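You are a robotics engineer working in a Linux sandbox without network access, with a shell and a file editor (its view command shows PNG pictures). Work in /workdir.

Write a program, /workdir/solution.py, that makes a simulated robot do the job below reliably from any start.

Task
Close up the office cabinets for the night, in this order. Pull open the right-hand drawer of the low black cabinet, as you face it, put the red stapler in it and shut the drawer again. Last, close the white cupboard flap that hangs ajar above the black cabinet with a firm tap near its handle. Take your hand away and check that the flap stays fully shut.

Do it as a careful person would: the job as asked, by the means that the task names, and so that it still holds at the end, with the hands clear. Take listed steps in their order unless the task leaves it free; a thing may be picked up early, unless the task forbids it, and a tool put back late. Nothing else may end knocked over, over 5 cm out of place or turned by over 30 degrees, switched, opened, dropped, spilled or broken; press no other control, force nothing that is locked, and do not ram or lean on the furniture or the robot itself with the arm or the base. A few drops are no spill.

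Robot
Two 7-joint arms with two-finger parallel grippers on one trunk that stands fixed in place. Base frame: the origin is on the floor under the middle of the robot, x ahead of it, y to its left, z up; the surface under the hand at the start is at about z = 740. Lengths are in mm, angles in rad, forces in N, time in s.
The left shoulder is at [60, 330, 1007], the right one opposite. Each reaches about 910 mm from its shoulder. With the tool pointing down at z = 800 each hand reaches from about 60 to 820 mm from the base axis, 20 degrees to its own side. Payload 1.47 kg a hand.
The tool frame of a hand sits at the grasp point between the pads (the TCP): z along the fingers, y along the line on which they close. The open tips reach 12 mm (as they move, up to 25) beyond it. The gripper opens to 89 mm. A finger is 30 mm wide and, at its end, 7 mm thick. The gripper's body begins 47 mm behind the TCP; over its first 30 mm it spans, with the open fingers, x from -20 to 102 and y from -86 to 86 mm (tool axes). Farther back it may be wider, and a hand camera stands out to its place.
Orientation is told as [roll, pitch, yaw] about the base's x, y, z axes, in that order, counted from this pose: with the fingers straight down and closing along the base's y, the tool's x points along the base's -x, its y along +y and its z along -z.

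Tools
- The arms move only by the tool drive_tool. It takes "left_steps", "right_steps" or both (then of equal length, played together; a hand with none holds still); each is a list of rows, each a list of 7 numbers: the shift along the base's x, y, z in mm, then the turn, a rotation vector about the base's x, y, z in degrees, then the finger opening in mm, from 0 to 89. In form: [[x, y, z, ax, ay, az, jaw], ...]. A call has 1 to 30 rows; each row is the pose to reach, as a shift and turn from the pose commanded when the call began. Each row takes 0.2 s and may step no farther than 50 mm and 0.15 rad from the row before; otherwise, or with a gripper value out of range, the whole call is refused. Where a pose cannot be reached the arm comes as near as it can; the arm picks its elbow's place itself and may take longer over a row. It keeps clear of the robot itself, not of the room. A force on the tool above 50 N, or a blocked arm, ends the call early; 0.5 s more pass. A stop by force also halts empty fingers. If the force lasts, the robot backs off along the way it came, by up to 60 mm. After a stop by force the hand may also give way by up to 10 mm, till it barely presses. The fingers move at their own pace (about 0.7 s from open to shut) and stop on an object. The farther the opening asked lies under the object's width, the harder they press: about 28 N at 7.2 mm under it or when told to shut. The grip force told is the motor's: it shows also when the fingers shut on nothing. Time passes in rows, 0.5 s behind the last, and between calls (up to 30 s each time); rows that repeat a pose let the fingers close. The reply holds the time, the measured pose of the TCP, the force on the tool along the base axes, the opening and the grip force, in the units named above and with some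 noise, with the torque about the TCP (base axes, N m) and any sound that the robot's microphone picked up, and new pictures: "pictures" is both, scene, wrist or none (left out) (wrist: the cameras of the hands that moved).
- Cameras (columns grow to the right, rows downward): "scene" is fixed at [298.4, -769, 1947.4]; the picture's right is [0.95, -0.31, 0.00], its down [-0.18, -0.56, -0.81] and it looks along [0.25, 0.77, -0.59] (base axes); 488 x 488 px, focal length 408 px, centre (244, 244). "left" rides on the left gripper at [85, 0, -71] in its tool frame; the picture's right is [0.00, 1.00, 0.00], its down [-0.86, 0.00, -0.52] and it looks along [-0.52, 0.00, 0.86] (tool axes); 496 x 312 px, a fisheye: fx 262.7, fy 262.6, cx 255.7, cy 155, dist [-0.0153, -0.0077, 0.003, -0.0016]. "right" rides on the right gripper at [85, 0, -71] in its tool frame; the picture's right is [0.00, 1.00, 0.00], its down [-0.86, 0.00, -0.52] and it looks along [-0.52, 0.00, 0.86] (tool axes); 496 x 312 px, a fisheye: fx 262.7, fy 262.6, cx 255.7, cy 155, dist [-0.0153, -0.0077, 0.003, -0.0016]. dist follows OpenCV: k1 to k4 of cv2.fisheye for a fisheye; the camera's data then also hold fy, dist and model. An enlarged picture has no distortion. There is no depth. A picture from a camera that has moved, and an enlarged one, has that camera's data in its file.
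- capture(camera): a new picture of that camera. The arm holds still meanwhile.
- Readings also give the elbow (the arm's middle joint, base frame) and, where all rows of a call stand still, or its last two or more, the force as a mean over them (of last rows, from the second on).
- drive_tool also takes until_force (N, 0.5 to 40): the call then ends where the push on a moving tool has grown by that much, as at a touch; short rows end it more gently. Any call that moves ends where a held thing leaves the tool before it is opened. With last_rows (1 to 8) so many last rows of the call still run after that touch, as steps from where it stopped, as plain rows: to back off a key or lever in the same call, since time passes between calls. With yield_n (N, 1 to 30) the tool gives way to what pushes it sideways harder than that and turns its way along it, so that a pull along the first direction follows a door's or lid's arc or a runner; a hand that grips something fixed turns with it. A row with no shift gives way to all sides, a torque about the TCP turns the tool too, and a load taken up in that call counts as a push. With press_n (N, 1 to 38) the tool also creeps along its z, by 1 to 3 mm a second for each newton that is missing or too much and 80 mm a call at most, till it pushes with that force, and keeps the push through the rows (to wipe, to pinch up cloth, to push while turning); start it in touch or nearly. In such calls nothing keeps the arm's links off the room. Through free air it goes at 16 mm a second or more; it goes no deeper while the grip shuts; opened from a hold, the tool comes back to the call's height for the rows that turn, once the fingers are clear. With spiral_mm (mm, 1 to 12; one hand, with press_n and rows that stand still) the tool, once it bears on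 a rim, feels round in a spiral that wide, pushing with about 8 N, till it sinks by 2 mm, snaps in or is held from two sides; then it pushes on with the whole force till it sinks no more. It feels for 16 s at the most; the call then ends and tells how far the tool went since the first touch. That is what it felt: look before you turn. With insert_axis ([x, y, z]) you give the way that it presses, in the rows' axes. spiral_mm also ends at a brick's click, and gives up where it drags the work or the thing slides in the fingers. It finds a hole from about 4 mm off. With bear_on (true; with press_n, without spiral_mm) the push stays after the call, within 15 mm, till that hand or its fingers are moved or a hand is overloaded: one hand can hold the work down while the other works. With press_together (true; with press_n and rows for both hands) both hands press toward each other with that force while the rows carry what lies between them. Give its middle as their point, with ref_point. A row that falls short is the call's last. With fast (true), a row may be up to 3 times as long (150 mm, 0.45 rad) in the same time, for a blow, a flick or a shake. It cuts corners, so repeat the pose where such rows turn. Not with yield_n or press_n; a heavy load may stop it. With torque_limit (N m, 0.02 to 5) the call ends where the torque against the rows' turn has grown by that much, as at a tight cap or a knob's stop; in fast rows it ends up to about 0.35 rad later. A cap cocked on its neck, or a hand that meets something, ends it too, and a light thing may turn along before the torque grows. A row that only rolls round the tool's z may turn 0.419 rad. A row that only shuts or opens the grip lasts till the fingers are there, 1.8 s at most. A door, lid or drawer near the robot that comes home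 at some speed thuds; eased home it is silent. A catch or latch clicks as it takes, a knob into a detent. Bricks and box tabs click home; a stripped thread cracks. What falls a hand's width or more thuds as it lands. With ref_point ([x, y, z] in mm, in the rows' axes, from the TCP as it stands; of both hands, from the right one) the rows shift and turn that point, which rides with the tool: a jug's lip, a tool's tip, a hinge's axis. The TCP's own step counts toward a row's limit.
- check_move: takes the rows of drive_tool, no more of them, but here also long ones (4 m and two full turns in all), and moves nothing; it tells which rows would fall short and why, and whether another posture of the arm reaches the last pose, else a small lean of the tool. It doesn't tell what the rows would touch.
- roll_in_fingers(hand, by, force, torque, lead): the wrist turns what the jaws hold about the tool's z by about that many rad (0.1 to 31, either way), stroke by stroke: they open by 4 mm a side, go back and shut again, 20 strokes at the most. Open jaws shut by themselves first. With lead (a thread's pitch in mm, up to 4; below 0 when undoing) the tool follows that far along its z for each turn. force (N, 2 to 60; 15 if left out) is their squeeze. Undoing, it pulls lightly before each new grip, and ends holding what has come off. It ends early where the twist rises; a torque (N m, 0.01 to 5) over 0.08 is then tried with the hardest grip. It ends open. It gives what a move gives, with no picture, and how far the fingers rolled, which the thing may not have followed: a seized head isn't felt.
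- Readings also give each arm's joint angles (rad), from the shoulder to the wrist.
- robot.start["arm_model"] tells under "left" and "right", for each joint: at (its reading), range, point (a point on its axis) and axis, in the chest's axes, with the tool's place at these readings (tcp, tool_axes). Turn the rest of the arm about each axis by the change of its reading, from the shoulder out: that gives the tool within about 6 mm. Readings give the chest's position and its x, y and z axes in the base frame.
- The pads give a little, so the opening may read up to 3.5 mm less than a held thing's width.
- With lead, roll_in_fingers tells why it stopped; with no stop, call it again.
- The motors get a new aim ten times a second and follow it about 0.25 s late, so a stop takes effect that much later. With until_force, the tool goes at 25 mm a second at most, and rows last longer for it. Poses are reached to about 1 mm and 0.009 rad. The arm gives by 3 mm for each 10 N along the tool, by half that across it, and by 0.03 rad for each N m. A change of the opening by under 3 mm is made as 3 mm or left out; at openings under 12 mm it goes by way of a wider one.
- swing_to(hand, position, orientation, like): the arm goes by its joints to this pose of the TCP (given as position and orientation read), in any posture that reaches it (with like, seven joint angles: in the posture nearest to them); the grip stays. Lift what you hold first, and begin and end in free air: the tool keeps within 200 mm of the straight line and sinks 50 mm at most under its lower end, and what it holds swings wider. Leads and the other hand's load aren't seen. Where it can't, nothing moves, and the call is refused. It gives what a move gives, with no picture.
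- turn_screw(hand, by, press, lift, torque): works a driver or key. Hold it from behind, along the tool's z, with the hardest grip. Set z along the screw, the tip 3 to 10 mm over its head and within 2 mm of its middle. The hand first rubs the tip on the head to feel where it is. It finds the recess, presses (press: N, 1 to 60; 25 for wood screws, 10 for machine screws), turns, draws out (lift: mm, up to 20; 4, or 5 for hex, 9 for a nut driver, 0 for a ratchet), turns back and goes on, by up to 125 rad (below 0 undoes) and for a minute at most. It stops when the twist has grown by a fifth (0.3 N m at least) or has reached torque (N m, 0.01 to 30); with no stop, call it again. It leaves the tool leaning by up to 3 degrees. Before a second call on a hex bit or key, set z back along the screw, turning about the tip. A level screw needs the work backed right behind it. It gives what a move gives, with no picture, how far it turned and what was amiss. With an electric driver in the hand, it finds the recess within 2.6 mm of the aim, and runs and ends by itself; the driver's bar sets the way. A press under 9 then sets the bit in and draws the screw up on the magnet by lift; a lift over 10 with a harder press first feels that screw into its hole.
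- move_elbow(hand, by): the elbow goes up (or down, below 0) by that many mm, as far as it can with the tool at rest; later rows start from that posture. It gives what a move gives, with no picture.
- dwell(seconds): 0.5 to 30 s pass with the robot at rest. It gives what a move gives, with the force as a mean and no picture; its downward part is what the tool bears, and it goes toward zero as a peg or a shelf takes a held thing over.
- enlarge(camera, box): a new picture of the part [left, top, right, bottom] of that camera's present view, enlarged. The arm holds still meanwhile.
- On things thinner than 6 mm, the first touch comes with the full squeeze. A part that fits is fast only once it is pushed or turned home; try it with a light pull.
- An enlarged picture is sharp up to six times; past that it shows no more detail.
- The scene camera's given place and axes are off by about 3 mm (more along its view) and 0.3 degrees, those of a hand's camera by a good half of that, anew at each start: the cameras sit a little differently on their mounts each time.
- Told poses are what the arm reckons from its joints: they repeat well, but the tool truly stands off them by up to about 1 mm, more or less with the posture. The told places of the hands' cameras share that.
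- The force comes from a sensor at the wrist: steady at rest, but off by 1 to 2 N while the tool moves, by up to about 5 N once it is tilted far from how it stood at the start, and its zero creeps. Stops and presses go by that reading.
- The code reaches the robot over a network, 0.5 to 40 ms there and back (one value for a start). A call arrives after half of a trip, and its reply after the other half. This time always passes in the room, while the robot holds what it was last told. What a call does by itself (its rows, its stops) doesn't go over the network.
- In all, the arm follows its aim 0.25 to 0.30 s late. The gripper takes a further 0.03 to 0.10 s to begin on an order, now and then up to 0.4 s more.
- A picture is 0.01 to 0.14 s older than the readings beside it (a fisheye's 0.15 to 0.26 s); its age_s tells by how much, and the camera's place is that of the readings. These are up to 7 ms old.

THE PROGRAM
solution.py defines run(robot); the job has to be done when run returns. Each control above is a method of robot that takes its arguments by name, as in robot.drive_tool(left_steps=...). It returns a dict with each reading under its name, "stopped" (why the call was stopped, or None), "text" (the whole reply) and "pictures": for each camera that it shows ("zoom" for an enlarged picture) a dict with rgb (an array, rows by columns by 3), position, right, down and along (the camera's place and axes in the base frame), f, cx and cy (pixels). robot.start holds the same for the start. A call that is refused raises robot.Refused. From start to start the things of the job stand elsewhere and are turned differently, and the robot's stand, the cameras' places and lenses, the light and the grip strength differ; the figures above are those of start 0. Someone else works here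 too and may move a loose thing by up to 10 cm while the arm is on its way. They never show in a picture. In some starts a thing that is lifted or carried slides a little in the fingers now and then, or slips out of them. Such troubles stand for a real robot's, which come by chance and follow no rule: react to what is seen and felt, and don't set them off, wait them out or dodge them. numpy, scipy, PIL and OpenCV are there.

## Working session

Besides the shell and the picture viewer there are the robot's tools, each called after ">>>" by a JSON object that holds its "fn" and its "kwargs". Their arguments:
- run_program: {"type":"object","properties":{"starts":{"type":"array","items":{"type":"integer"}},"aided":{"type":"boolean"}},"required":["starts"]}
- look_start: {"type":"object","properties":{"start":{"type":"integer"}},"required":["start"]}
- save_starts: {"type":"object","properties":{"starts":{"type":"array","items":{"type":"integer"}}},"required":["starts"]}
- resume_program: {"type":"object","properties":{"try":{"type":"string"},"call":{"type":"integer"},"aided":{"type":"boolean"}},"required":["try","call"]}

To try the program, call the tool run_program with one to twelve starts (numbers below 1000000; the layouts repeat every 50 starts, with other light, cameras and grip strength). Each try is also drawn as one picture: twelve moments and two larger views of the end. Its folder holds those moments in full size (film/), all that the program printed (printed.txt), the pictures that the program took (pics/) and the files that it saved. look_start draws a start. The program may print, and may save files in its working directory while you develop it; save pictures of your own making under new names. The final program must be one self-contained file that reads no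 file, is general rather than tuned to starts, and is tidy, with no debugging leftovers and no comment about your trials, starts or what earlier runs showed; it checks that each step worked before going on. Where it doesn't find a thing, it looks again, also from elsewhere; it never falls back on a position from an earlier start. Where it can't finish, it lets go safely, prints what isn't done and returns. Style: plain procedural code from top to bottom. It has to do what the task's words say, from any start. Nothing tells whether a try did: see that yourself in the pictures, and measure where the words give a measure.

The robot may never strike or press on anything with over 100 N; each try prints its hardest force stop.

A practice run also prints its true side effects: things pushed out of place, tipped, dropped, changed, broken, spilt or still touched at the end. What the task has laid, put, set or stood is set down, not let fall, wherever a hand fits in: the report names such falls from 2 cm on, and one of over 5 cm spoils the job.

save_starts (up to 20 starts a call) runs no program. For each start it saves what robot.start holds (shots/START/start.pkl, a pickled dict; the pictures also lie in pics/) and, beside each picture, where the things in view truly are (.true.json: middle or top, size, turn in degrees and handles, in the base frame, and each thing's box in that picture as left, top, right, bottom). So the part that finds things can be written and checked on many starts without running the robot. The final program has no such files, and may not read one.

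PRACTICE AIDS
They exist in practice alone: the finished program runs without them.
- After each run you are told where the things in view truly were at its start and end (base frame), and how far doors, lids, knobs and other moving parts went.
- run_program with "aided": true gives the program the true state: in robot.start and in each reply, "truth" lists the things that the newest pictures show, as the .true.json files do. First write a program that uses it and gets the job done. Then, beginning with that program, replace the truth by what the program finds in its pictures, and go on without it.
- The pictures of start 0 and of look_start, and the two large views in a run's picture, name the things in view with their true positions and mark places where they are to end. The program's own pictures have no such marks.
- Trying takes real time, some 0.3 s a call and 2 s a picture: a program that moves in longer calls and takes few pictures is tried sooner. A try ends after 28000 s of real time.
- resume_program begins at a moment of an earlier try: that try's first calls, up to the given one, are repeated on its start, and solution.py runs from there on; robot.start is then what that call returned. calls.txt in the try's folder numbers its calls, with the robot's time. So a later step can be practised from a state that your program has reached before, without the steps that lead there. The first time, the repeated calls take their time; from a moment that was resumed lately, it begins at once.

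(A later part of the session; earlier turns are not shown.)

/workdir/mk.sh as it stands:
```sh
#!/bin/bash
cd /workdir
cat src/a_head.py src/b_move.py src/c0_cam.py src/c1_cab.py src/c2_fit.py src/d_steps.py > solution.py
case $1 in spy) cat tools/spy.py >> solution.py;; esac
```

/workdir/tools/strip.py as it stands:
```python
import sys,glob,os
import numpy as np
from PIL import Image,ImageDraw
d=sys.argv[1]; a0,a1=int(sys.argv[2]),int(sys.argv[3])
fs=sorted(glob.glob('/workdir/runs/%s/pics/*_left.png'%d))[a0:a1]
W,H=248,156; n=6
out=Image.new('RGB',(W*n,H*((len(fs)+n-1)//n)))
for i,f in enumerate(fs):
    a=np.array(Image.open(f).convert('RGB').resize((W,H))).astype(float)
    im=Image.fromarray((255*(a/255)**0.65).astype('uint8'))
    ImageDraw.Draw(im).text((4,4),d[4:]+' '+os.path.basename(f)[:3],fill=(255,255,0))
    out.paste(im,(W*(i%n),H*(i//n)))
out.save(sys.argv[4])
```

>>> {"fn": "run_program", "kwargs": {"starts": [203,239,311,372,378,321,304,314,414,454,436,341], "aided": false}}

```text
start 203: the program ran to its end; ended at 85 s after 47 calls; force stops 0; side effects: none; picture: runs/065_start203/film.png
truly, at the start (base frame, mm): right base drawer middle [899.0, 138.0, 841.0], slid to 0.0 (shut 0.0, open 374.0); stapler middle [882.0, 43.0, 971.0], turned 168.0 degrees; right cupboard flap middle [722.0, 250.0, 1580.0], turned to 20.0 degrees (shut 0.0, open 85.0); price list middle [580.0, 339.0, 959.0], turned 39.0 degrees; service log middle [318.0, 601.0, 961.0], turned 45.0 degrees; colour meter middle [477.0, -432.0, 855.0], turned -105.0 degrees
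truly, at the end (base frame, mm): right base drawer middle [690.0, -71.0, 841.0], slid to 296.4 (shut 0.0, open 374.0); stapler middle [681.0, -83.0, 828.0], turned 152.0 degrees; inside of the right base drawer top [735.0, -26.0, 812.0], turned -45.0 degrees; right cupboard flap middle [722.0, 250.0, 1580.0], turned to 20.0 degrees (shut 0.0, open 85.0); hole punch lever middle [745.0, 217.0, 1013.0], turned to -0.0 degrees (shut 0.0, open 16.0); stapler arm middle [680.0, -83.0, 853.0], turned to -0.0 degrees (shut 0.0, open 9.0); hole punch middle [750.0, 226.0, 974.0], turned -25.0 degrees; sealed deionised water bottle middle [997.0, -35.0, 1110.0], turned -75.0 degrees; price list middle [580.0, 339.0, 959.0], turned 39.0 degrees; sealed deionised water bottle middle [1047.0, -102.0, 1110.0], turned -65.0 degrees
truly, parts that move: right base drawer slides from 0 (shut) to 374 (open) mm: 0 at the start, 0 to 296.4 on the way, 296.4 at the end; right cupboard flap turns from 0 (shut) to 85 (open) degrees: 20 at the start, 20 to 20 on the way, 20 at the end; hole punch lever turns from 0 (shut) to 16 (open) degrees: -0 at the start, -0 to -0 on the way, -0 at the end; stapler arm turns from 0 (shut) to 9 (open) degrees: -0 at the start, -0 to 1 on the way, -0 at the end; middle base drawer slides from 0 (shut) to 374 (open) mm: 0 at the start, 0 to 0 on the way, 0 at the end; right base door turns from 0 (shut) to 100 (open) degrees: 0 at the start, 0 to 0 on the way, 0 at the end
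Stopped: the drawer's handle is out of reach. Not done: shut the drawer, tap the flap shut.

start 239: the program ran to its end; ended at 149 s after 85 calls; force stops 0; side effects: none; picture: runs/065_start239/film.png
truly, at the start (base frame, mm): right base drawer middle [899.0, 138.0, 841.0], slid to 0.0 (shut 0.0, open 374.0); stapler middle [915.0, 81.0, 971.0], turned 151.0 degrees; right cupboard flap middle [722.0, 250.0, 1580.0], turned to 20.0 degrees (shut 0.0, open 85.0); price list middle [580.0, 339.0, 959.0], turned 39.0 degrees; service log middle [318.0, 601.0, 961.0], turned 45.0 degrees; colour meter middle [477.0, -432.0, 855.0], turned -105.0 degrees
truly, at the end (base frame, mm): right base drawer middle [899.0, 138.0, 841.0], slid to -0.0 (shut 0.0, open 374.0); right cupboard flap middle [773.0, 300.0, 1571.0], turned to -0.0 degrees (shut 0.0, open 85.0)
truly, parts that move: right base drawer slides from 0 (shut) to 374 (open) mm: 0 at the start, 0 to 295.7 on the way, -0 at the end; right cupboard flap turns from 0 (shut) to 85 (open) degrees: 20 at the start, -0 to 20 on the way, -0 at the end; hole punch lever turns from 0 (shut) to 16 (open) degrees: -0 at the start, -0 to -0 on the way, -0 at the end; stapler arm turns from 0 (shut) to 9 (open) degrees: -0 at the start, -0 to -0 on the way, -0 at the end; middle base drawer slides from 0 (shut) to 374 (open) mm: 0 at the start, 0 to 0 on the way, 0 at the end; right base door turns from 0 (shut) to 100 (open) degrees: 0 at the start, 0 to 0 on the way, 0 at the end
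Done: the stapler is in the shut drawer, and the flap stays shut.

start 311: the program ran to its end; ended at 122 s after 61 calls; force stops 0; side effects: none; picture: runs/065_start311/film.png
truly, at the start (base frame, mm): right base drawer middle [828.0, 138.0, 841.0], slid to 0.0 (shut 0.0, open 374.0); stapler middle [804.0, 42.0, 971.0], turned 7.0 degrees; right cupboard flap middle [652.0, 250.0, 1580.0], turned to 20.0 degrees (shut 0.0, open 85.0); price list middle [509.0, 339.0, 959.0], turned 39.0 degrees; service log middle [247.0, 601.0, 961.0], turned 45.0 degrees; colour meter middle [407.0, -432.0, 855.0], turned -105.0 degrees; grants binder middle [594.0, 608.0, 1112.0], turned -45.0 degrees; level logger middle [681.0, 441.0, 1388.0], turned -43.0 degrees; leases binder middle [547.0, 655.0, 1112.0], turned -45.0 degrees; hole punch lever middle [674.0, 217.0, 1013.0], turned to -0.0 degrees (shut 0.0, open 16.0); travel binder middle [501.0, 701.0, 1112.0], turned -45.0 degrees; middle base drawer middle [516.0, 451.0, 841.0], slid to 0.0 (shut 0.0, open 374.0)
truly, at the end (base frame, mm): right base drawer middle [828.0, 138.0, 841.0], slid to 0.0 (shut 0.0, open 374.0); right cupboard flap middle [702.0, 300.0, 1571.0], turned to -0.0 degrees (shut 0.0, open 85.0); colour meter middle [407.0, -432.0, 855.0], turned -105.0 degrees; mains cable spool middle [382.0, -820.0, 925.0], turned -135.0 degrees
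truly, parts that move: right base drawer slides from 0 (shut) to 374 (open) mm: 0 at the start, 0 to 297.3 on the way, 0 at the end; right cupboard flap turns from 0 (shut) to 85 (open) degrees: 20 at the start, -0 to 20 on the way, -0 at the end; hole punch lever turns from 0 (shut) to 16 (open) degrees: -0 at the start, -0 to -0 on the way, -0 at the end; middle base drawer slides from 0 (shut) to 374 (open) mm: 0 at the start, 0 to 0 on the way, 0 at the end; stapler arm turns from 0 (shut) to 9 (open) degrees: -0 at the start, -0 to 0.1 on the way, -0 at the end; right base door turns from 0 (shut) to 100 (open) degrees: 0 at the start, 0 to 0 on the way, 0 at the end
Done: the stapler is in the shut drawer, and the flap stays shut.

start 372: the program ran to its end; ended at 191 s after 124 calls; force stops 1, the hardest at 50 N; side effects: none; picture: runs/065_start372/film.png
truly, at the start (base frame, mm): right base drawer middle [899.0, 138.0, 841.0], slid to 0.0 (shut 0.0, open 374.0); stapler middle [875.0, 69.0, 971.0], turned -1.0 degrees; right cupboard flap middle [722.0, 250.0, 1580.0], turned to 20.0 degrees (shut 0.0, open 85.0); price list middle [580.0, 339.0, 959.0], turned 39.0 degrees; service log middle [318.0, 601.0, 961.0], turned 45.0 degrees; colour meter middle [477.0, -432.0, 855.0], turned -105.0 degrees
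truly, at the end (base frame, mm): right base drawer middle [899.0, 138.0, 841.0], slid to 0.0 (shut 0.0, open 374.0); right cupboard flap middle [773.0, 300.0, 1571.0], turned to 0.0 degrees (shut 0.0, open 85.0)
truly, parts that move: right base drawer slides from 0 (shut) to 374 (open) mm: 0 at the start, 0 to 295.9 on the way, 0 at the end; right cupboard flap turns from 0 (shut) to 85 (open) degrees: 20 at the start, -0 to 20 on the way, 0 at the end; hole punch lever turns from 0 (shut) to 16 (open) degrees: -0 at the start, -0 to -0 on the way, -0 at the end; stapler arm turns from 0 (shut) to 9 (open) degrees: -0 at the start, -0 to 0.7 on the way, -0 at the end; middle base drawer slides from 0 (shut) to 374 (open) mm: 0 at the start, 0 to 0 on the way, 0 at the end; right base door turns from 0 (shut) to 100 (open) degrees: 0 at the start, 0 to 0 on the way, 0 at the end
Done: the stapler is in the shut drawer, and the flap stays shut.

start 378: the program ran to its end; ended at 151 s after 85 calls; force stops 0; side effects: none; picture: runs/065_start378/film.png
truly, at the start (base frame, mm): right base drawer middle [828.0, 138.0, 841.0], slid to 0.0 (shut 0.0, open 374.0); stapler middle [844.0, 77.0, 971.0], turned 45.0 degrees; right cupboard flap middle [652.0, 250.0, 1580.0], turned to 20.0 degrees (shut 0.0, open 85.0); price list middle [509.0, 339.0, 959.0], turned 39.0 degrees; service log middle [247.0, 601.0, 961.0], turned 45.0 degrees; colour meter middle [407.0, -432.0, 855.0], turned -105.0 degrees; grants binder middle [594.0, 608.0, 1112.0], turned -45.0 degrees; leases binder middle [547.0, 655.0, 1112.0], turned -45.0 degrees; hole punch lever middle [674.0, 217.0, 1013.0], turned to -0.0 degrees (shut 0.0, open 16.0);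 travel binder middle [501.0, 701.0, 1112.0], turned -45.0 degrees; middle base drawer middle [516.0, 451.0, 841.0], slid to 0.0 (shut 0.0, open 374.0)
truly, at the end (base frame, mm): right base drawer middle [828.0, 138.0, 841.0], slid to 0.0 (shut 0.0, open 374.0); right cupboard flap middle [702.0, 300.0, 1571.0], turned to -0.0 degrees (shut 0.0, open 85.0); colour meter middle [407.0, -432.0, 855.0], turned -105.0 degrees; mains cable spool middle [382.0, -820.0, 925.0], turned -135.0 degrees
truly, parts that move: right base drawer slides from 0 (shut) to 374 (open) mm: 0 at the start, 0 to 295.3 on the way, 0 at the end; right cupboard flap turns from 0 (shut) to 85 (open) degrees: 20 at the start, -0 to 20 on the way, -0 at the end; hole punch lever turns from 0 (shut) to 16 (open) degrees: -0 at the start, -0 to -0 on the way, -0 at the end; middle base drawer slides from 0 (shut) to 374 (open) mm: 0 at the start, 0 to 0 on the way, 0 at the end; stapler arm turns from 0 (shut) to 9 (open) degrees: -0 at the start, -0 to 0.6 on the way, -0 at the end; right base door turns from 0 (shut) to 100 (open) degrees: 0 at the start, 0 to 0 on the way, 0 at the end
Done: the stapler is in the shut drawer, and the flap stays shut.

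start 321: the program ran to its end; ended at 189 s after 117 calls; force stops 0; side effects: none; picture: runs/065_start321/film.png
truly, at the start (base frame, mm): right base drawer middle [899.0, 138.0, 841.0], slid to 0.0 (shut 0.0, open 374.0); stapler middle [835.0, 76.0, 971.0], turned -71.0 degrees; right cupboard flap middle [722.0, 250.0, 1580.0], turned to 20.0 degrees (shut 0.0, open 85.0); price list middle [580.0, 339.0, 959.0], turned 39.0 degrees; service log middle [318.0, 601.0, 961.0], turned 45.0 degrees; colour meter middle [477.0, -432.0, 855.0], turned -105.0 degrees
truly, at the end (base frame, mm): right base drawer middle [899.0, 138.0, 841.0], slid to -0.0 (shut 0.0, open 374.0); right cupboard flap middle [773.0, 300.0, 1571.0], turned to 0.0 degrees (shut 0.0, open 85.0)
truly, parts that move: right base drawer slides from 0 (shut) to 374 (open) mm: 0 at the start, 0 to 295.5 on the way, -0 at the end; right cupboard flap turns from 0 (shut) to 85 (open) degrees: 20 at the start, 0 to 20 on the way, 0 at the end; stapler arm turns from 0 (shut) to 9 (open) degrees: -0 at the start, -0 to 0.3 on the way, -0 at the end; hole punch lever turns from 0 (shut) to 16 (open) degrees: -0 at the start, -0 to -0 on the way, -0 at the end; middle base drawer slides from 0 (shut) to 374 (open) mm: 0 at the start, 0 to 0 on the way, 0 at the end; right base door turns from 0 (shut) to 100 (open) degrees: 0 at the start, 0 to 0 on the way, 0 at the end
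Done: the stapler is in the shut drawer, and the flap stays shut.

start 304: the program ran to its end; ended at 127 s after 69 calls; force stops 1, the hardest at 50 N; side effects: none; picture: runs/065_start304/film.png
truly, at the start (base frame, mm): right base drawer middle [828.0, 138.0, 841.0], slid to 0.0 (shut 0.0, open 374.0); stapler middle [730.0, 37.0, 971.0], turned -41.0 degrees; right cupboard flap middle [652.0, 250.0, 1580.0], turned to 20.0 degrees (shut 0.0, open 85.0); price list middle [509.0, 339.0, 959.0], turned 39.0 degrees; service log middle [247.0, 601.0, 961.0], turned 45.0 degrees; colour meter middle [407.0, -432.0, 855.0], turned -105.0 degrees; grants binder middle [594.0, 608.0, 1112.0], turned -45.0 degrees; leases binder middle [547.0, 655.0, 1112.0], turned -45.0 degrees; hole punch lever middle [674.0, 217.0, 1013.0], turned to -0.0 degrees (shut 0.0, open 16.0); travel binder middle [501.0, 701.0, 1112.0], turned -45.0 degrees; middle base drawer middle [516.0, 451.0, 841.0], slid to 0.0 (shut 0.0, open 374.0)
truly, at the end (base frame, mm): right base drawer middle [828.0, 138.0, 841.0], slid to 0.0 (shut 0.0, open 374.0); right cupboard flap middle [702.0, 300.0, 1571.0], turned to 0.0 degrees (shut 0.0, open 85.0); colour meter middle [407.0, -432.0, 855.0], turned -105.0 degrees; mains cable spool middle [382.0, -820.0, 925.0], turned -135.0 degrees
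truly, parts that move: right base drawer slides from 0 (shut) to 374 (open) mm: 0 at the start, 0 to 297.6 on the way, 0 at the end; right cupboard flap turns from 0 (shut) to 85 (open) degrees: 20 at the start, -0 to 20 on the way, 0 at the end; hole punch lever turns from 0 (shut) to 16 (open) degrees: -0 at the start, -0 to -0 on the way, -0 at the end; middle base drawer slides from 0 (shut) to 374 (open) mm: 0 at the start, 0 to 0 on the way, 0 at the end; stapler arm turns from 0 (shut) to 9 (open) degrees: -0 at the start, -0 to -0 on the way, -0 at the end; right base door turns from 0 (shut) to 100 (open) degrees: 0 at the start, 0 to 0 on the way, 0 at the end
Done: the stapler is in the shut drawer, and the flap stays shut.

start 314: the program ran to its end; ended at 150 s after 84 calls; force stops 0; side effects: none; picture: runs/065_start314/film.png
truly, at the start (base frame, mm): right base drawer middle [864.0, 174.0, 841.0], slid to 0.0 (shut 0.0, open 374.0); stapler middle [822.0, 82.0, 971.0], turned -69.0 degrees; right cupboard flap middle [687.0, 285.0, 1580.0], turned to 20.0 degrees (shut 0.0, open 85.0); price list middle [544.0, 375.0, 959.0], turned 39.0 degrees; colour meter middle [442.0, -397.0, 855.0], turned -105.0 degrees; service log middle [283.0, 636.0, 961.0], turned 45.0 degrees; hole punch lever middle [710.0, 252.0, 1013.0], turned to -0.0 degrees (shut 0.0, open 16.0)
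truly, at the end (base frame, mm): right base drawer middle [864.0, 174.0, 841.0], slid to -0.0 (shut 0.0, open 374.0); right cupboard flap middle [737.0, 336.0, 1571.0], turned to -0.0 degrees (shut 0.0, open 85.0); mains cable spool middle [417.0, -785.0, 925.0], turned -135.0 degrees
truly, parts that move: right base drawer slides from 0 (shut) to 374 (open) mm: 0 at the start, 0 to 298 on the way, -0 at the end; right cupboard flap turns from 0 (shut) to 85 (open) degrees: 20 at the start, -0 to 20 on the way, -0 at the end; hole punch lever turns from 0 (shut) to 16 (open) degrees: -0 at the start, -0 to -0 on the way, -0 at the end; stapler arm turns from 0 (shut) to 9 (open) degrees: -0 at the start, -0 to -0 on the way, -0 at the end; middle base drawer slides from 0 (shut) to 374 (open) mm: 0 at the start, 0 to 0 on the way, 0 at the end; right base door turns from 0 (shut) to 100 (open) degrees: 0 at the start, 0 to 0 on the way, 0 at the end
Done: the stapler is in the shut drawer, and the flap stays shut.

start 414: the program ran to its end; ended at 154 s after 87 calls; force stops 1, the hardest at 50 N; side effects: none; picture: runs/065_start414/film.png
truly, at the start (base frame, mm): right base drawer middle [864.0, 174.0, 841.0], slid to 0.0 (shut 0.0, open 374.0); stapler middle [822.0, 82.0, 971.0], turned -69.0 degrees; right cupboard flap middle [687.0, 285.0, 1580.0], turned to 20.0 degrees (shut 0.0, open 85.0); price list middle [544.0, 375.0, 959.0], turned 39.0 degrees; colour meter middle [442.0, -397.0, 855.0], turned -105.0 degrees; service log middle [283.0, 636.0, 961.0], turned 45.0 degrees; hole punch lever middle [710.0, 252.0, 1013.0], turned to -0.0 degrees (shut 0.0, open 16.0)
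truly, at the end (base frame, mm): right base drawer middle [864.0, 174.0, 841.0], slid to 0.0 (shut 0.0, open 374.0); right cupboard flap middle [737.0, 336.0, 1571.0], turned to 0.0 degrees (shut 0.0, open 85.0); mains cable spool middle [417.0, -785.0, 925.0], turned -135.0 degrees
truly, parts that move: right base drawer slides from 0 (shut) to 374 (open) mm: 0 at the start, 0 to 296.2 on the way, 0 at the end; right cupboard flap turns from 0 (shut) to 85 (open) degrees: 20 at the start, 0 to 20 on the way, 0 at the end; hole punch lever turns from 0 (shut) to 16 (open) degrees: -0 at the start, -0 to -0 on the way, -0 at the end; stapler arm turns from 0 (shut) to 9 (open) degrees: -0 at the start, -0 to 0.4 on the way, -0 at the end; middle base drawer slides from 0 (shut) to 374 (open) mm: 0 at the start, 0 to 0 on the way, 0 at the end; right base door turns from 0 (shut) to 100 (open) degrees: 0 at the start, 0 to 0 on the way, 0 at the end
Done: the stapler is in the shut drawer, and the flap stays shut.

start 454: the program ran to its end; ended at 129 s after 67 calls; force stops 0; side effects: stapler was dropped, not set down; stapler was let fall 15 cm into its place; picture: runs/065_start454/film.png
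truly, at the start (base frame, mm): right base drawer middle [828.0, 138.0, 841.0], slid to 0.0 (shut 0.0, open 374.0); stapler middle [730.0, 37.0, 971.0], turned -41.0 degrees; right cupboard flap middle [652.0, 250.0, 1580.0], turned to 20.0 degrees (shut 0.0, open 85.0); price list middle [509.0, 339.0, 959.0], turned 39.0 degrees; service log middle [247.0, 601.0, 961.0], turned 45.0 degrees; colour meter middle [407.0, -432.0, 855.0], turned -105.0 degrees; grants binder middle [594.0, 608.0, 1112.0], turned -45.0 degrees; leases binder middle [547.0, 655.0, 1112.0], turned -45.0 degrees; hole punch lever middle [674.0, 217.0, 1013.0], turned to -0.0 degrees (shut 0.0, open 16.0); travel binder middle [501.0, 701.0, 1112.0], turned -45.0 degrees; middle base drawer middle [516.0, 451.0, 841.0], slid to 0.0 (shut 0.0, open 374.0)
truly, at the end (base frame, mm): right base drawer middle [828.0, 138.0, 841.0], slid to 0.0 (shut 0.0, open 374.0); right cupboard flap middle [702.0, 300.0, 1571.0], turned to 0.0 degrees (shut 0.0, open 85.0); colour meter middle [407.0, -432.0, 855.0], turned -105.0 degrees; mains cable spool middle [382.0, -820.0, 925.0], turned -135.0 degrees
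truly, parts that move: right base drawer slides from 0 (shut) to 374 (open) mm: 0 at the start, 0 to 298.7 on the way, 0 at the end; right cupboard flap turns from 0 (shut) to 85 (open) degrees: 20 at the start, 0 to 20 on the way, 0 at the end; hole punch lever turns from 0 (shut) to 16 (open) degrees: -0 at the start, -0 to -0 on the way, -0 at the end; middle base drawer slides from 0 (shut) to 374 (open) mm: 0 at the start, 0 to 0 on the way, 0 at the end; stapler arm turns from 0 (shut) to 9 (open) degrees: -0 at the start, -0 to -0 on the way, -0 at the end; right base door turns from 0 (shut) to 100 (open) degrees: 0 at the start, 0 to 0 on the way, 0 at the end
Done: the stapler is in the shut drawer, and the flap stays shut.

start 436: the program ran to its end; ended at 126 s after 67 calls; force stops 0; side effects: none; picture: runs/065_start436/film.png
truly, at the start (base frame, mm): right base drawer middle [438.0, 734.0, 841.0], slid to 0.0 (shut 0.0, open 374.0); stapler middle [467.0, 713.0, 971.0], turned 32.0 degrees; right cupboard flap middle [234.0, 688.0, 1580.0], turned to 20.0 degrees (shut 0.0, open 85.0); hole punch lever middle [274.0, 680.0, 1013.0], turned to -0.0 degrees (shut 0.0, open 16.0)
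truly, at the end (base frame, mm): right base drawer middle [438.0, 734.0, 841.0], slid to 0.0 (shut 0.0, open 374.0); right cupboard flap middle [234.0, 759.0, 1571.0], turned to 0.0 degrees (shut 0.0, open 85.0)
truly, parts that move: right base drawer slides from 0 (shut) to 374 (open) mm: 0 at the start, 0 to 298.4 on the way, 0 at the end; right cupboard flap turns from 0 (shut) to 85 (open) degrees: 20 at the start, 0 to 20 on the way, 0 at the end; hole punch lever turns from 0 (shut) to 16 (open) degrees: -0 at the start, -0 to -0 on the way, -0 at the end; stapler arm turns from 0 (shut) to 9 (open) degrees: -0 at the start, -0 to -0 on the way, -0 at the end; middle base drawer slides from 0 (shut) to 374 (open) mm: 0 at the start, 0 to 0 on the way, 0 at the end; right base door turns from 0 (shut) to 100 (open) degrees: 0 at the start, 0 to 0 on the way, 0 at the end
Done: the stapler is in the shut drawer, and the flap stays shut.

start 341: the program ran to its end; ended at 129 s after 73 calls; force stops 0; side effects: none; picture: runs/065_start341/film.png
truly, at the start (base frame, mm): right base drawer middle [438.0, 684.0, 841.0], slid to 0.0 (shut 0.0, open 374.0); stapler middle [467.0, 529.0, 971.0], turned 19.0 degrees; right cupboard flap middle [234.0, 638.0, 1580.0], turned to 20.0 degrees (shut 0.0, open 85.0); stapler arm middle [468.0, 529.0, 996.0], turned to -0.0 degrees (shut 0.0, open 9.0); hole punch lever middle [274.0, 630.0, 1013.0], turned to -0.0 degrees (shut 0.0, open 16.0); hole punch middle [270.0, 640.0, 974.0], turned 20.0 degrees; sealed deionised water bottle middle [630.0, 630.0, 1110.0], turned -30.0 degrees
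truly, at the end (base frame, mm): right base drawer middle [438.0, 683.0, 841.0], slid to 0.7 (shut 0.0, open 374.0); right cupboard flap middle [234.0, 709.0, 1571.0], turned to 0.0 degrees (shut 0.0, open 85.0)
truly, parts that move: right base drawer slides from 0 (shut) to 374 (open) mm: 0 at the start, 0 to 297.7 on the way, 0.7 at the end; right cupboard flap turns from 0 (shut) to 85 (open) degrees: 20 at the start, 0 to 20 on the way, 0 at the end; stapler arm turns from 0 (shut) to 9 (open) degrees: -0 at the start, -0 to 1.5 on the way, -0 at the end; hole punch lever turns from 0 (shut) to 16 (open) degrees: -0 at the start, -0 to -0 on the way, -0 at the end; middle base drawer slides from 0 (shut) to 374 (open) mm: 0 at the start, 0 to 0 on the way, 0 at the end; right base door turns from 0 (shut) to 100 (open) degrees: 0 at the start, 0 to 0 on the way, 0 at the end
Done: the stapler is in the shut drawer, and the flap stays shut.
```

```bash
cd /workdir && cp solution.py tmp/solution_clean_v5.py && ./mk.sh spy && python3 tools/strip.py 065_start454 3 15 tmp/s.png; cut -d' ' -f1,2,4 runs/065_start454/calls.txt | sed -n 18,46p | tr '\n' ';'; echo; cut -d' ' -f1,2,4 runs/065_start203/calls.txt | sed -n 28,50p | tr '\n' ';'
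```

```text
18 45.5 dwell;19 45.5 capture;20 48.2 drive_tool;21 49.2 dwell;22 49.3 capture;23 52.2 drive_tool;24 53.2 dwell;25 53.3 capture;26 55.7 drive_tool;27 56.8 dwell;28 56.8 capture;29 59.0 drive_tool;30 60.0 dwell;31 60.0 capture;32 61.0 drive_tool;33 62.1 dwell;34 62.1 capture;35 64.4 drive_tool;36 66.2 drive_tool;37 67.7 drive_tool;38 69.9 drive_tool;39 70.7 drive_tool;40 71.7 dwell;41 71.8 capture;42 76.2 drive_tool;43 78.8 drive_tool;44 80.4 drive_tool;45 93.4 drive_tool;46 95.2 drive_tool;
28 55.4 capture;29 57.0 drive_tool;30 58.0 dwell;31 58.0 capture;32 58.9 drive_tool;33 59.9 dwell;34 59.9 capture;35 63.3 drive_tool;36 67.5 drive_tool;37 69.0 drive_tool;38 70.6 drive_tool;39 72.6 drive_tool;40 73.3 drive_tool;41 74.4 dwell;42 74.4 capture;43 80.4 drive_tool;44 81.6 drive_tool;45 82.8 drive_tool;46 84.6 swing_to;
```

View /workdir/tmp/s.png

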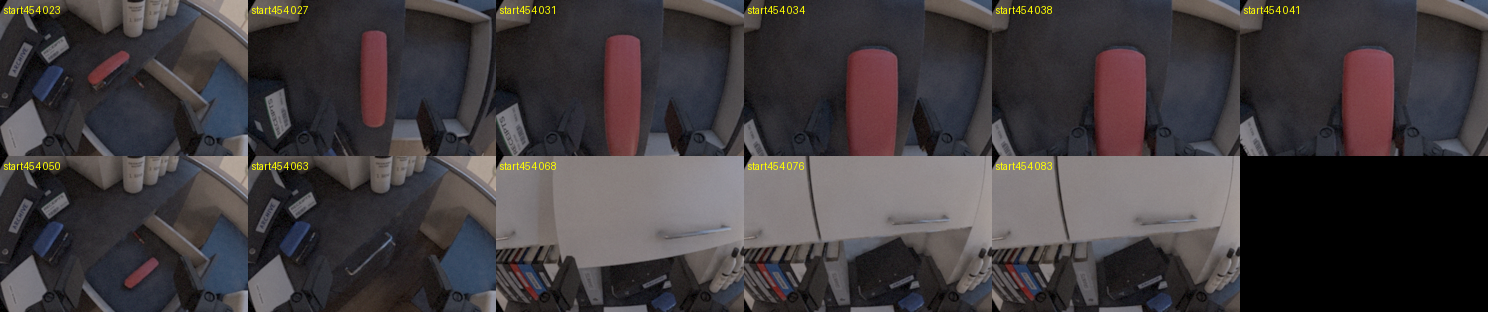

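>>> {"fn": "run_program", "kwargs": {"starts": [203,454], "aided": true}}

```text
start 203: the program ran to its end; ended at 122 s after 62 calls; force stops 0; side effects: none; picture: runs/066_start203/film.png
truly, at the start (base frame, mm): right base drawer middle [899.0, 138.0, 841.0], slid to 0.0 (shut 0.0, open 374.0); stapler middle [882.0, 43.0, 971.0], turned 168.0 degrees; right cupboard flap middle [722.0, 250.0, 1580.0], turned to 20.0 degrees (shut 0.0, open 85.0); price list middle [580.0, 339.0, 959.0], turned 39.0 degrees; service log middle [318.0, 601.0, 961.0], turned 45.0 degrees; colour meter middle [477.0, -432.0, 855.0], turned -105.0 degrees
truly, at the end (base frame, mm): right base drawer middle [899.0, 138.0, 841.0], slid to -0.0 (shut 0.0, open 374.0); right cupboard flap middle [773.0, 300.0, 1571.0], turned to -0.0 degrees (shut 0.0, open 85.0)
truly, parts that move: right base drawer slides from 0 (shut) to 374 (open) mm: 0 at the start, 0 to 295.2 on the way, -0 at the end; right cupboard flap turns from 0 (shut) to 85 (open) degrees: 20 at the start, -0 to 20 on the way, -0 at the end; hole punch lever turns from 0 (shut) to 16 (open) degrees: -0 at the start, -0 to -0 on the way, -0 at the end; stapler arm turns from 0 (shut) to 9 (open) degrees: -0 at the start, -0 to 0.1 on the way, -0 at the end; middle base drawer slides from 0 (shut) to 374 (open) mm: 0 at the start, 0 to 0 on the way, 0 at the end; right base door turns from 0 (shut) to 100 (open) degrees: 0 at the start, 0 to 0 on the way, 0 at the end
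Done: the stapler is in the shut drawer, and the flap stays shut.

start 454: the program ran to its end; ended at 151 s after 83 calls; force stops 0; side effects: none; picture: runs/066_start454/film.png
truly, at the start (base frame, mm): right base drawer middle [828.0, 138.0, 841.0], slid to 0.0 (shut 0.0, open 374.0); stapler middle [730.0, 37.0, 971.0], turned -41.0 degrees; right cupboard flap middle [652.0, 250.0, 1580.0], turned to 20.0 degrees (shut 0.0, open 85.0); price list middle [509.0, 339.0, 959.0], turned 39.0 degrees; service log middle [247.0, 601.0, 961.0], turned 45.0 degrees; colour meter middle [407.0, -432.0, 855.0], turned -105.0 degrees; grants binder middle [594.0, 608.0, 1112.0], turned -45.0 degrees; leases binder middle [547.0, 655.0, 1112.0], turned -45.0 degrees; hole punch lever middle [674.0, 217.0, 1013.0], turned to -0.0 degrees (shut 0.0, open 16.0); travel binder middle [501.0, 701.0, 1112.0], turned -45.0 degrees; middle base drawer middle [516.0, 451.0, 841.0], slid to 0.0 (shut 0.0, open 374.0)
truly, at the end (base frame, mm): right base drawer middle [828.0, 138.0, 841.0], slid to 0.0 (shut 0.0, open 374.0); right cupboard flap middle [702.0, 300.0, 1571.0], turned to 0.0 degrees (shut 0.0, open 85.0); colour meter middle [407.0, -432.0, 855.0], turned -105.0 degrees; mains cable spool middle [382.0, -820.0, 925.0], turned -135.0 degrees
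truly, parts that move: right base drawer slides from 0 (shut) to 374 (open) mm: 0 at the start, 0 to 298.8 on the way, 0 at the end; right cupboard flap turns from 0 (shut) to 85 (open) degrees: 20 at the start, 0 to 20 on the way, 0 at the end; hole punch lever turns from 0 (shut) to 16 (open) degrees: -0 at the start, -0 to -0 on the way, -0 at the end; middle base drawer slides from 0 (shut) to 374 (open) mm: 0 at the start, 0 to 0 on the way, 0 at the end; stapler arm turns from 0 (shut) to 9 (open) degrees: -0 at the start, -0 to 0.3 on the way, -0 at the end; right base door turns from 0 (shut) to 100 (open) degrees: 0 at the start, 0 to 0 on the way, 0 at the end
Done: the stapler is in the shut drawer, and the flap stays shut.
```

```bash
cd /workdir && sed -n '/find_stapler/,$p' runs/066_start454/trace.txt | grep -v "^stapler_stayed\|^stapler_seen" | cut -c1-250 | head -34; echo ======; sed -n '/lift_stapler/,$p' runs/066_start203/trace.txt | cut -c1-200 | head -12
cat > solution.py <<'EOF'
import pickle
def run(robot):
    print(robot.start['text'])
    pickle.dump({k:v for k,v in robot.start.items()},open('state.pkl','wb'))
EOF
```

```text
find_stapler #2  ('[  1.  65. 955.] h4 r0', 'punch', '[-166.  163.  955.] h19 r0') TRUE stapler [  2.  72. 955.] h4 r0 tilt 0; handle [  -0. -291.  858.] out 298.8; flap 20.0
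   play l t49 n8 [  -8.   61. 1084.] miss 1 F [ 0.4 -0.1 -0.3] T [0.06 0.03 0.02] w 79.9 q [ 0.5  0.7 -0.2  0.8  0.2  1.4 -0.4]   
   play l t53 n2 [   2.   65. 1028.] miss 0 F [ 0.2 -0.1  0.5] T [0.05 0.04 0.02] w 79.9 q [ 0.5  0.7 -0.2  0.9  0.2  1.2 -0.4] {'until_force': 4}  
   play l t55 n2 [  -8.   61. 1084.] miss 0 F [ 0.4 -0.1 -0.2] T [0.05 0.02 0.01] w 79.9 q [ 0.5  0.7 -0.2  0.8  0.2  1.4 -0.4]   
   play l t58 n8 [ -90.  -99. 1189.] miss 1 F [ 0.1  0.1 -0.5] T [-0.02 -0.01  0.03] w 88.9 q [ 1.1 -0.1 -0.2  1.9 -1.1  0.8  1.4]   
   play l t59 n1 [ -90. -101. 1190.] miss 1 F [ 0.1 -0.   0. ] T [-0.03  0.02  0.03] w 88.9 q [ 1.1 -0.1 -0.2  1.9 -1.1  0.8  1.4]   
find_stapler #6  ('[ 89.  80. 955.] h4 r0', 'punch', '[-166.  163.  955.] h19 r0') TRUE stapler [ 91.  87. 955.] h5 r0 tilt 0; handle [  -0. -291.  858.] out 298.8; flap 20.0
   play l t63 n7 [  43.   71. 1084.] miss 3 F [-0.  -0.3  1.3] T [0.05 0.07 0.02] w 79.9 q [ 0.4  0.6 -0.   1.1  0.2  0.8 -0.4]   
   play l t63 n1 [  42.   73. 1079.] miss 3 F [ 0.4 -0.1  0.2] T [0.04 0.06 0.03] w 79.9 q [ 0.4  0.6 -0.   1.1  0.2  0.8 -0.4]   
   play l t67 n2 [  62.   77. 1030.] miss 0 F [ 0.2 -0.1  0.3] T [0.03 0.05 0.01] w 79.9 q [ 0.4  0.7 -0.1  1.1  0.2  0.7 -0.4] {'until_force': 4}  
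   play l t71 n2 [ 89.  83. 994.] miss 0 F [0.4 0.1 0.6] T [0.02 0.08 0.01] w 79.9 q [ 0.4  0.9 -0.1  0.9  0.2  0.7 -0.4] {'until_force': 4}  
   play l t74 n3 [ 88.  83. 994.] miss 1 F [-4.1 -0.8  4.8] T [-0.23 -0.09 -0.06] w 35.3 q [ 0.4  0.9 -0.1  0.9  0.2  0.7 -0.4]   
   play l t76 n1 [  89.   83. 1007.] miss 1 F [ 0.4 -0.1 -2.1] T [0.05 0.07 0.03] w 35.3 q [ 0.4  0.9 -0.1  0.9  0.2  0.8 -0.4]   
lift_stapler #11 True (array([212,  68, 305, 311]), array([212,  68, 305, 311]), 35.3, 27.8, 'lean4 pitch54 h39') TRUE stapler [ 91.  86. 967.] h5 r0 tilt 3; handle [  -0. -291.  858.] out 298.8; flap 20.0
   play l t80 n13 [  -0. -107.  931.] miss 0 F [ 0.3 -0.1 -2.2] T [0.04 0.06 0.03] w 35.3 q [ 0.8  0.4 -0.1  1.9  0.1  0.2 -0.1]   
   play l t85 n11 [   0. -107.  851.] miss 24 F [ 0.3 -0.  -0.2] T [0.08 0.17 0.02] w 35.3 q [ 0.7  0.6 -0.1  1.9  0.1  0.1 -0.1] {'until_force': 4} stopped in row 10 (left hand): the force on the tool changed by as much as was asked; the commanded  
   play l t87 n3 [  -1. -106.  850.] miss 2 F [0.4 0.1 0.3] T [0.   0.07 0.01] w 79.9 q [ 0.7  0.6 -0.1  1.9  0.1  0.  -0.1]   
   play l t89 n4 [ -47. -114.  937.] miss 0 F [ 0.1 -0.   0.2] T [-0.01  0.05  0.  ] w 79.9 q [ 0.8  0.3 -0.1  2.1  0.   0.2 -0.1]   
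   play l t91 n7 [ -91.  -99. 1190.] miss 1 F [ 0.1 -0.   0.3] T [-0.03  0.05  0.03] w 88.9 q [ 1.3 -0.1 -0.5  1.9 -1.1  0.8  1.4]   
   play l t93 n1 [ -90. -100. 1190.] miss 1 F [0.2 0.1 0.2] T [-0.04  0.05  0.02] w 88.9 q [ 1.  -0.1 -0.2  1.9 -1.1  0.8  1.4]   
find_stapler #12  ('[   2. -109.  812.] h5 r0', 'punch', '[-166.  163.  955.] h19 r0') TRUE stapler [   3. -103.  812.] h5 r0 tilt 0; handle [  -0. -291.  858.] out 298.8; flap 20.0
   play l t97 n12 [ -78. -346.  878.] miss 0 F [ 0.1 -0.1 -0.3] T [-0.02 -0.03  0.03] w 37.4 q [ 1.3  0.7  0.1  1.6 -1.3  1.4  0.8]   
   play l t100 n2 [ -54. -305.  861.] miss 0 F [-0.1 -0.1  0. ] T [-0.06  0.    0.  ] w 37.4 q [ 1.3  0.8  0.1  1.6 -1.4  1.4  0.8] {'until_force': 8}  
   play l t101 n3 [ -53. -305.  863.] miss 3 F [-1.1  0.6  3.8] T [-0.6  -0.6   0.37] w 13.7 q [ 1.3  0.8  0.1  1.6 -1.4  1.4  0.8] {'yield_n': 4}  
   play l t114 n21 [-52.  -6. 864.] miss 14 F [ -3.5 -13.4   5. ] T [-0.77 -0.66  0.54] w 13.7 q [ 0.9  0.6 -0.2  1.9 -1.8  0.9  1. ] {'until_force': 16}  ['heard: thud']
   play l t116 n3 [-52.  -6. 863.] miss 0 F [-0.2 -0.2 -0.1] T [-0.05 -0.03  0.  ] w 38.5 q [ 0.9  0.6 -0.2  1.9 -1.8  0.9  1. ]   
   play l t119 n7 [-136.  -29. 1040.] miss 14 F [ 0.2 -0.2 -0.2] T [-0.03 -0.04  0.05] w 38.5 q [ 0.9  0.  -0.2  2.2 -1.6  1.   0.7]   
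   play l t119 n1 [-134.  -43. 1042.] miss 1 F [-0.1 -0.2  0. ] T [-0.05 -0.01  0.01] w 38.5 q [ 0.9  0.  -0.1  2.2 -1.6  1.   0.7]   
   play l t122 n11 [ -89. -100. 1191.] miss 1 F [0.1 0.1 0. ] T [-0.04  0.03  0.01] w 88.9 q [ 0.9 -0.1 -0.1  1.9 -1.1  0.8  1.4]   
measure_drawer #13  0.0 TRUE stapler [  4. 196. 812.] h5 r0 tilt 0; handle [  0.   8. 858.] out 0.0; flap 20.0
   play l t124 n1 [ -90.  -99. 1189.] miss 1 F [0. 0. 0.] T [-0.05  0.    0.01] w 88.9 q [ 0.9 -0.1 -0.1  1.9 -1.1  0.8  1.4]   
   play l t128 n11 [-399.  -31. 1489.] miss 1 F [-0.5 -0.2 -0.4] T [-0.01 -0.06 -0.05] w 88.9 q [ 0.8 -0.6  0.1  1.8 -1.5  1.6  1.2]   
measure_flap #14  19.25 TRUE stapler [  4. 196. 812.] h5 r0 tilt 0; handle [  0.   8. 858.] out 0.0; flap 20.0
   play l t131 n6 [-221.   71. 1496.] miss 2 F [-0.5 -0.4 -0.5] T [ 0.   -0.07 -0.06] w 0.0 q [ 0.7 -0.  -0.   1.3 -1.5  1.3  1.3]   
======
lift_stapler #7 True (array([208,  41, 303, 311]), array([208,  41, 303, 311]), 35.2, 27.8, 'lean3 pitch43 h34') TRUE stapler [ 52. 128. 964.] h-147 r0 tilt 3; handle [  -4. -294.  858.] out 295.2; fl
   play l t65 n14 [ -15. -110.  927.] miss 0 F [ 1.   1.7 -3.8] T [-0.11  0.04 -0.15] w 35.2 q [ 0.8  0.6 -0.3  1.8 -0.2 -0.   0.4]   
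   play l t69 n10 [ -15. -110.  849.] miss 22 F [ 1.6  1.9 -2.3] T [-0.2  -0.07 -0.13] w 35.2 q [ 0.9  0.8 -0.4  1.8 -0.2 -0.2  0.4] {'until_force': 4} stopped in row 9 (left hand): the force on the t
   play l t70 n3 [ -15. -110.  848.] miss 1 F [ 0.8  1.9 -1.6] T [-0.17  0.02 -0.19] w 80.0 q [ 0.9  0.8 -0.4  1.8 -0.2 -0.2  0.4]   
   play l t72 n3 [ -72. -130.  926.] miss 1 F [ 1.4  1.6 -0.7] T [-0.07  0.13 -0.15] w 80.0 q [ 1.1  0.4 -0.5  2.  -0.2 -0.1  0.4]   
   play l t74 n7 [ -89. -100. 1191.] miss 1 F [ 1.5  1.8 -1.8] T [-0.03 -0.05 -0.08] w 88.8 q [ 1.9  0.5 -1.5  1.7 -0.3  0.5  0.8]   
   play l t76 n1 [ -90. -100. 1189.] miss 1 F [ 1.7  2.4 -2. ] T [-0.04 -0.04 -0.09] w 88.8 q [ 1.2  0.1 -0.5  1.7 -0.9  0.7  1.2]   
stapler_seen #8 True [   1. -104.  812.] h-163 r0 TRUE stapler [  -0. -103.  812.] h-163 r0 tilt 0; handle [  -4. -294.  858.] out 295.2; flap 20.0
find_stapler #8  ('[   1. -104.  812.] h-163 r0', 'punch', '[-169.  165.  955.] h19 r0') TRUE stapler [  -0. -103.  812.] h-163 r0 tilt 0; handle [  -4. -294.  858.] out 295.2; flap 20.0
   play l t81 n12 [ -78. -343.  878.] miss 1 F [ 1.7  2.8 -2. ] T [ 0.02 -0.08 -0.03] w 38.0 q [ 1.4  0.8 -0.3  1.5 -1.2  1.2  0.6]   
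   play l t84 n2 [ -54. -301.  862.] miss 1 F [ 1.9  2.8 -2.3] T [ 0.04 -0.12 -0.02] w 38.0 q [ 1.4  0.9 -0.3  1.5 -1.2  1.1  0.7] {'until_force': 8}  
   play l t85 n3 [ -55. -302.  861.] miss 1 F [-0.3  4.5 -1.8] T [-0.54 -0.62  0.3 ] w 13.5 q [ 1.4  0.9 -0.3  1.5 -1.2  1.1  0.7] {'yield_n': 4}  
```

>>> {"fn": "resume_program", "kwargs": {"try": "065_start454", "call": 35, "aided": true}}

```text
start 454: the program ran to its end; ended at 64 s after 0 calls; force stops 0; side effects: stapler was dropped, not set down; stapler was let fall 15 cm into its place; picture: runs/067_start454/film.png
truly, at the start (base frame, mm): right base drawer middle [828.0, 138.0, 841.0], slid to 0.0 (shut 0.0, open 374.0); stapler middle [730.0, 37.0, 971.0], turned -41.0 degrees; right cupboard flap middle [652.0, 250.0, 1580.0], turned to 20.0 degrees (shut 0.0, open 85.0); price list middle [509.0, 339.0, 959.0], turned 39.0 degrees; service log middle [247.0, 601.0, 961.0], turned 45.0 degrees; colour meter middle [407.0, -432.0, 855.0], turned -105.0 degrees; grants binder middle [594.0, 608.0, 1112.0], turned -45.0 degrees; leases binder middle [547.0, 655.0, 1112.0], turned -45.0 degrees; hole punch lever middle [674.0, 217.0, 1013.0], turned to -0.0 degrees (shut 0.0, open 16.0); travel binder middle [501.0, 701.0, 1112.0], turned -45.0 degrees; middle base drawer middle [516.0, 451.0, 841.0], slid to 0.0 (shut 0.0, open 374.0)
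truly, at the end (base frame, mm): right base drawer middle [617.0, -73.0, 841.0], slid to 298.7 (shut 0.0, open 374.0); stapler middle [620.0, -62.0, 828.0], turned -50.0 degrees; inside of the right base drawer top [663.0, -27.0, 812.0], turned -45.0 degrees; right cupboard flap middle [652.0, 250.0, 1580.0], turned to 20.0 degrees (shut 0.0, open 85.0); stapler arm middle [621.0, -63.0, 853.0], turned to -0.0 degrees (shut 0.0, open 9.0); pencil middle [819.0, -26.0, 816.0], turned 38.0 degrees; hole punch lever middle [674.0, 217.0, 1013.0], turned to -0.0 degrees (shut 0.0, open 16.0); hole punch middle [679.0, 226.0, 974.0], turned -25.0 degrees; sealed deionised water bottle middle [926.0, -35.0, 1110.0], turned -75.0 degrees; sealed deionised water bottle middle [976.0, -102.0, 1110.0], turned -65.0 degrees; colour meter middle [407.0, -432.0, 855.0], turned -105.0 degrees; mains cable spool middle [382.0, -820.0, 925.0], turned -135.0 degrees; sealed deionised water bottle middle [1042.0, -151.0, 1110.0], turned -55.0 degrees; price list middle [509.0, 339.0, 959.0], turned 39.0 degrees
truly, parts that move: right base drawer slides from 0 (shut) to 374 (open) mm: 0 at the start, 0 to 298.7 on the way, 298.7 at the end; right cupboard flap turns from 0 (shut) to 85 (open) degrees: 20 at the start, 20 to 20 on the way, 20 at the end; hole punch lever turns from 0 (shut) to 16 (open) degrees: -0 at the start, -0 to -0 on the way, -0 at the end; middle base drawer slides from 0 (shut) to 374 (open) mm: 0 at the start, 0 to 0 on the way, 0 at the end; stapler arm turns from 0 (shut) to 9 (open) degrees: -0 at the start, -0 to -0 on the way, -0 at the end; right base door turns from 0 (shut) to 100 (open) degrees: 0 at the start, 0 to 0 on the way, 0 at the end
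t: 64.4
left_position: [614.6, -98.8, 963.9]
left_orientation: [-0.047, 0.307, 2.402]
left_force: [-0.1, 0.2, 0.3]
left_torque: [-0.01, 0.02, 0.01]
left_grip_width: 0.0
left_gripper_force: 22.5
left_joint angles: [0.794, 0.59, -0.182, 1.344, 0.099, 0.908, -0.122]
left_elbow: [211.1, 190.1, 1221.9]
right_position: [232.0, -533.7, 1229.3]
right_orientation: [0.007, 0.0, -0.867]
right_force: [-0.1, 0.1, 0.1]
right_torque: [-0.02, -0.02, -0.01]
right_grip_width: 88.9
right_gripper_force: 0.1
right_joint angles: [0.695, -0.92, -0.569, 1.689, -0.555, 2.201, -2.302]
right_elbow: [-81.2, -484.2, 1219.8]
left joints allow a turn about the tool's z of: [3.142, -3.491]
chest position: [0.0, -0.1, 1007.0]
chest axes: [[1.0, 0.0, -0.0001], [0.0, 1.0, 0.0], [0.0001, 0.0, 1.0]]
heard: thud, thud
stopped in row 9 (left hand): the held thing left the tool; the commanded pose is now the measured one
```

>>> {"fn": "resume_program", "kwargs": {"try": "065_start203", "call": 41, "aided": true}}

```text
start 203: the program ran to its end; ended at 74 s after 0 calls; force stops 0; side effects: none; picture: runs/068_start203/film.png
truly, at the start (base frame, mm): right base drawer middle [899.0, 138.0, 841.0], slid to 0.0 (shut 0.0, open 374.0); stapler middle [882.0, 43.0, 971.0], turned 168.0 degrees; right cupboard flap middle [722.0, 250.0, 1580.0], turned to 20.0 degrees (shut 0.0, open 85.0); price list middle [580.0, 339.0, 959.0], turned 39.0 degrees; service log middle [318.0, 601.0, 961.0], turned 45.0 degrees; colour meter middle [477.0, -432.0, 855.0], turned -105.0 degrees
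truly, at the end (base frame, mm): right base drawer middle [690.0, -71.0, 841.0], slid to 296.4 (shut 0.0, open 374.0); stapler middle [681.0, -83.0, 828.0], turned 152.0 degrees; inside of the right base drawer top [735.0, -26.0, 812.0], turned -45.0 degrees; right cupboard flap middle [722.0, 250.0, 1580.0], turned to 20.0 degrees (shut 0.0, open 85.0); hole punch lever middle [745.0, 217.0, 1013.0], turned to -0.0 degrees (shut 0.0, open 16.0); stapler arm middle [680.0, -83.0, 853.0], turned to -0.0 degrees (shut 0.0, open 9.0); hole punch middle [750.0, 226.0, 974.0], turned -25.0 degrees; sealed deionised water bottle middle [997.0, -35.0, 1110.0], turned -75.0 degrees; price list middle [580.0, 339.0, 959.0], turned 39.0 degrees; sealed deionised water bottle middle [1047.0, -102.0, 1110.0], turned -65.0 degrees
truly, parts that move: right base drawer slides from 0 (shut) to 374 (open) mm: 0 at the start, 0 to 296.4 on the way, 296.4 at the end; right cupboard flap turns from 0 (shut) to 85 (open) degrees: 20 at the start, 20 to 20 on the way, 20 at the end; hole punch lever turns from 0 (shut) to 16 (open) degrees: -0 at the start, -0 to -0 on the way, -0 at the end; stapler arm turns from 0 (shut) to 9 (open) degrees: -0 at the start, -0 to 1 on the way, -0 at the end; middle base drawer slides from 0 (shut) to 374 (open) mm: 0 at the start, 0 to 0 on the way, 0 at the end; right base door turns from 0 (shut) to 100 (open) degrees: 0 at the start, 0 to 0 on the way, 0 at the end
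t: 74.3
left_position: [620.0, -18.5, 1189.6]
left_orientation: [-0.003, 1.05, -3.124]
left_force: [2.7, 0.5, -1.9]
left_mean force: [2.73, 0.56, -1.95]
left_torque: [-0.03, -0.03, -0.09]
left_grip_width: 88.8
left_gripper_force: 0.0
left_joint angles: [1.92, 0.464, -1.491, 1.745, -0.274, 0.471, 0.873]
left_elbow: [63.0, 185.1, 1266.9]
right_position: [231.1, -534.3, 1230.4]
right_orientation: [0.004, -0.002, -0.873]
right_force: [0.4, -0.4, 0.3]
right_mean force: [0.57, -0.32, 0.33]
right_torque: [0.06, 0.06, 0.0]
right_grip_width: 88.8
right_gripper_force: 0.0
right_joint angles: [0.695, -0.918, -0.567, 1.686, -0.559, 2.206, -2.3]
right_elbow: [-80.0, -483.0, 1220.0]
chest position: [0.0, -0.1, 1007.1]
chest axes: [[1.0, 0.0, 0.0], [0.0, 1.0, 0.0], [0.0, 0.0, 1.0]]
```

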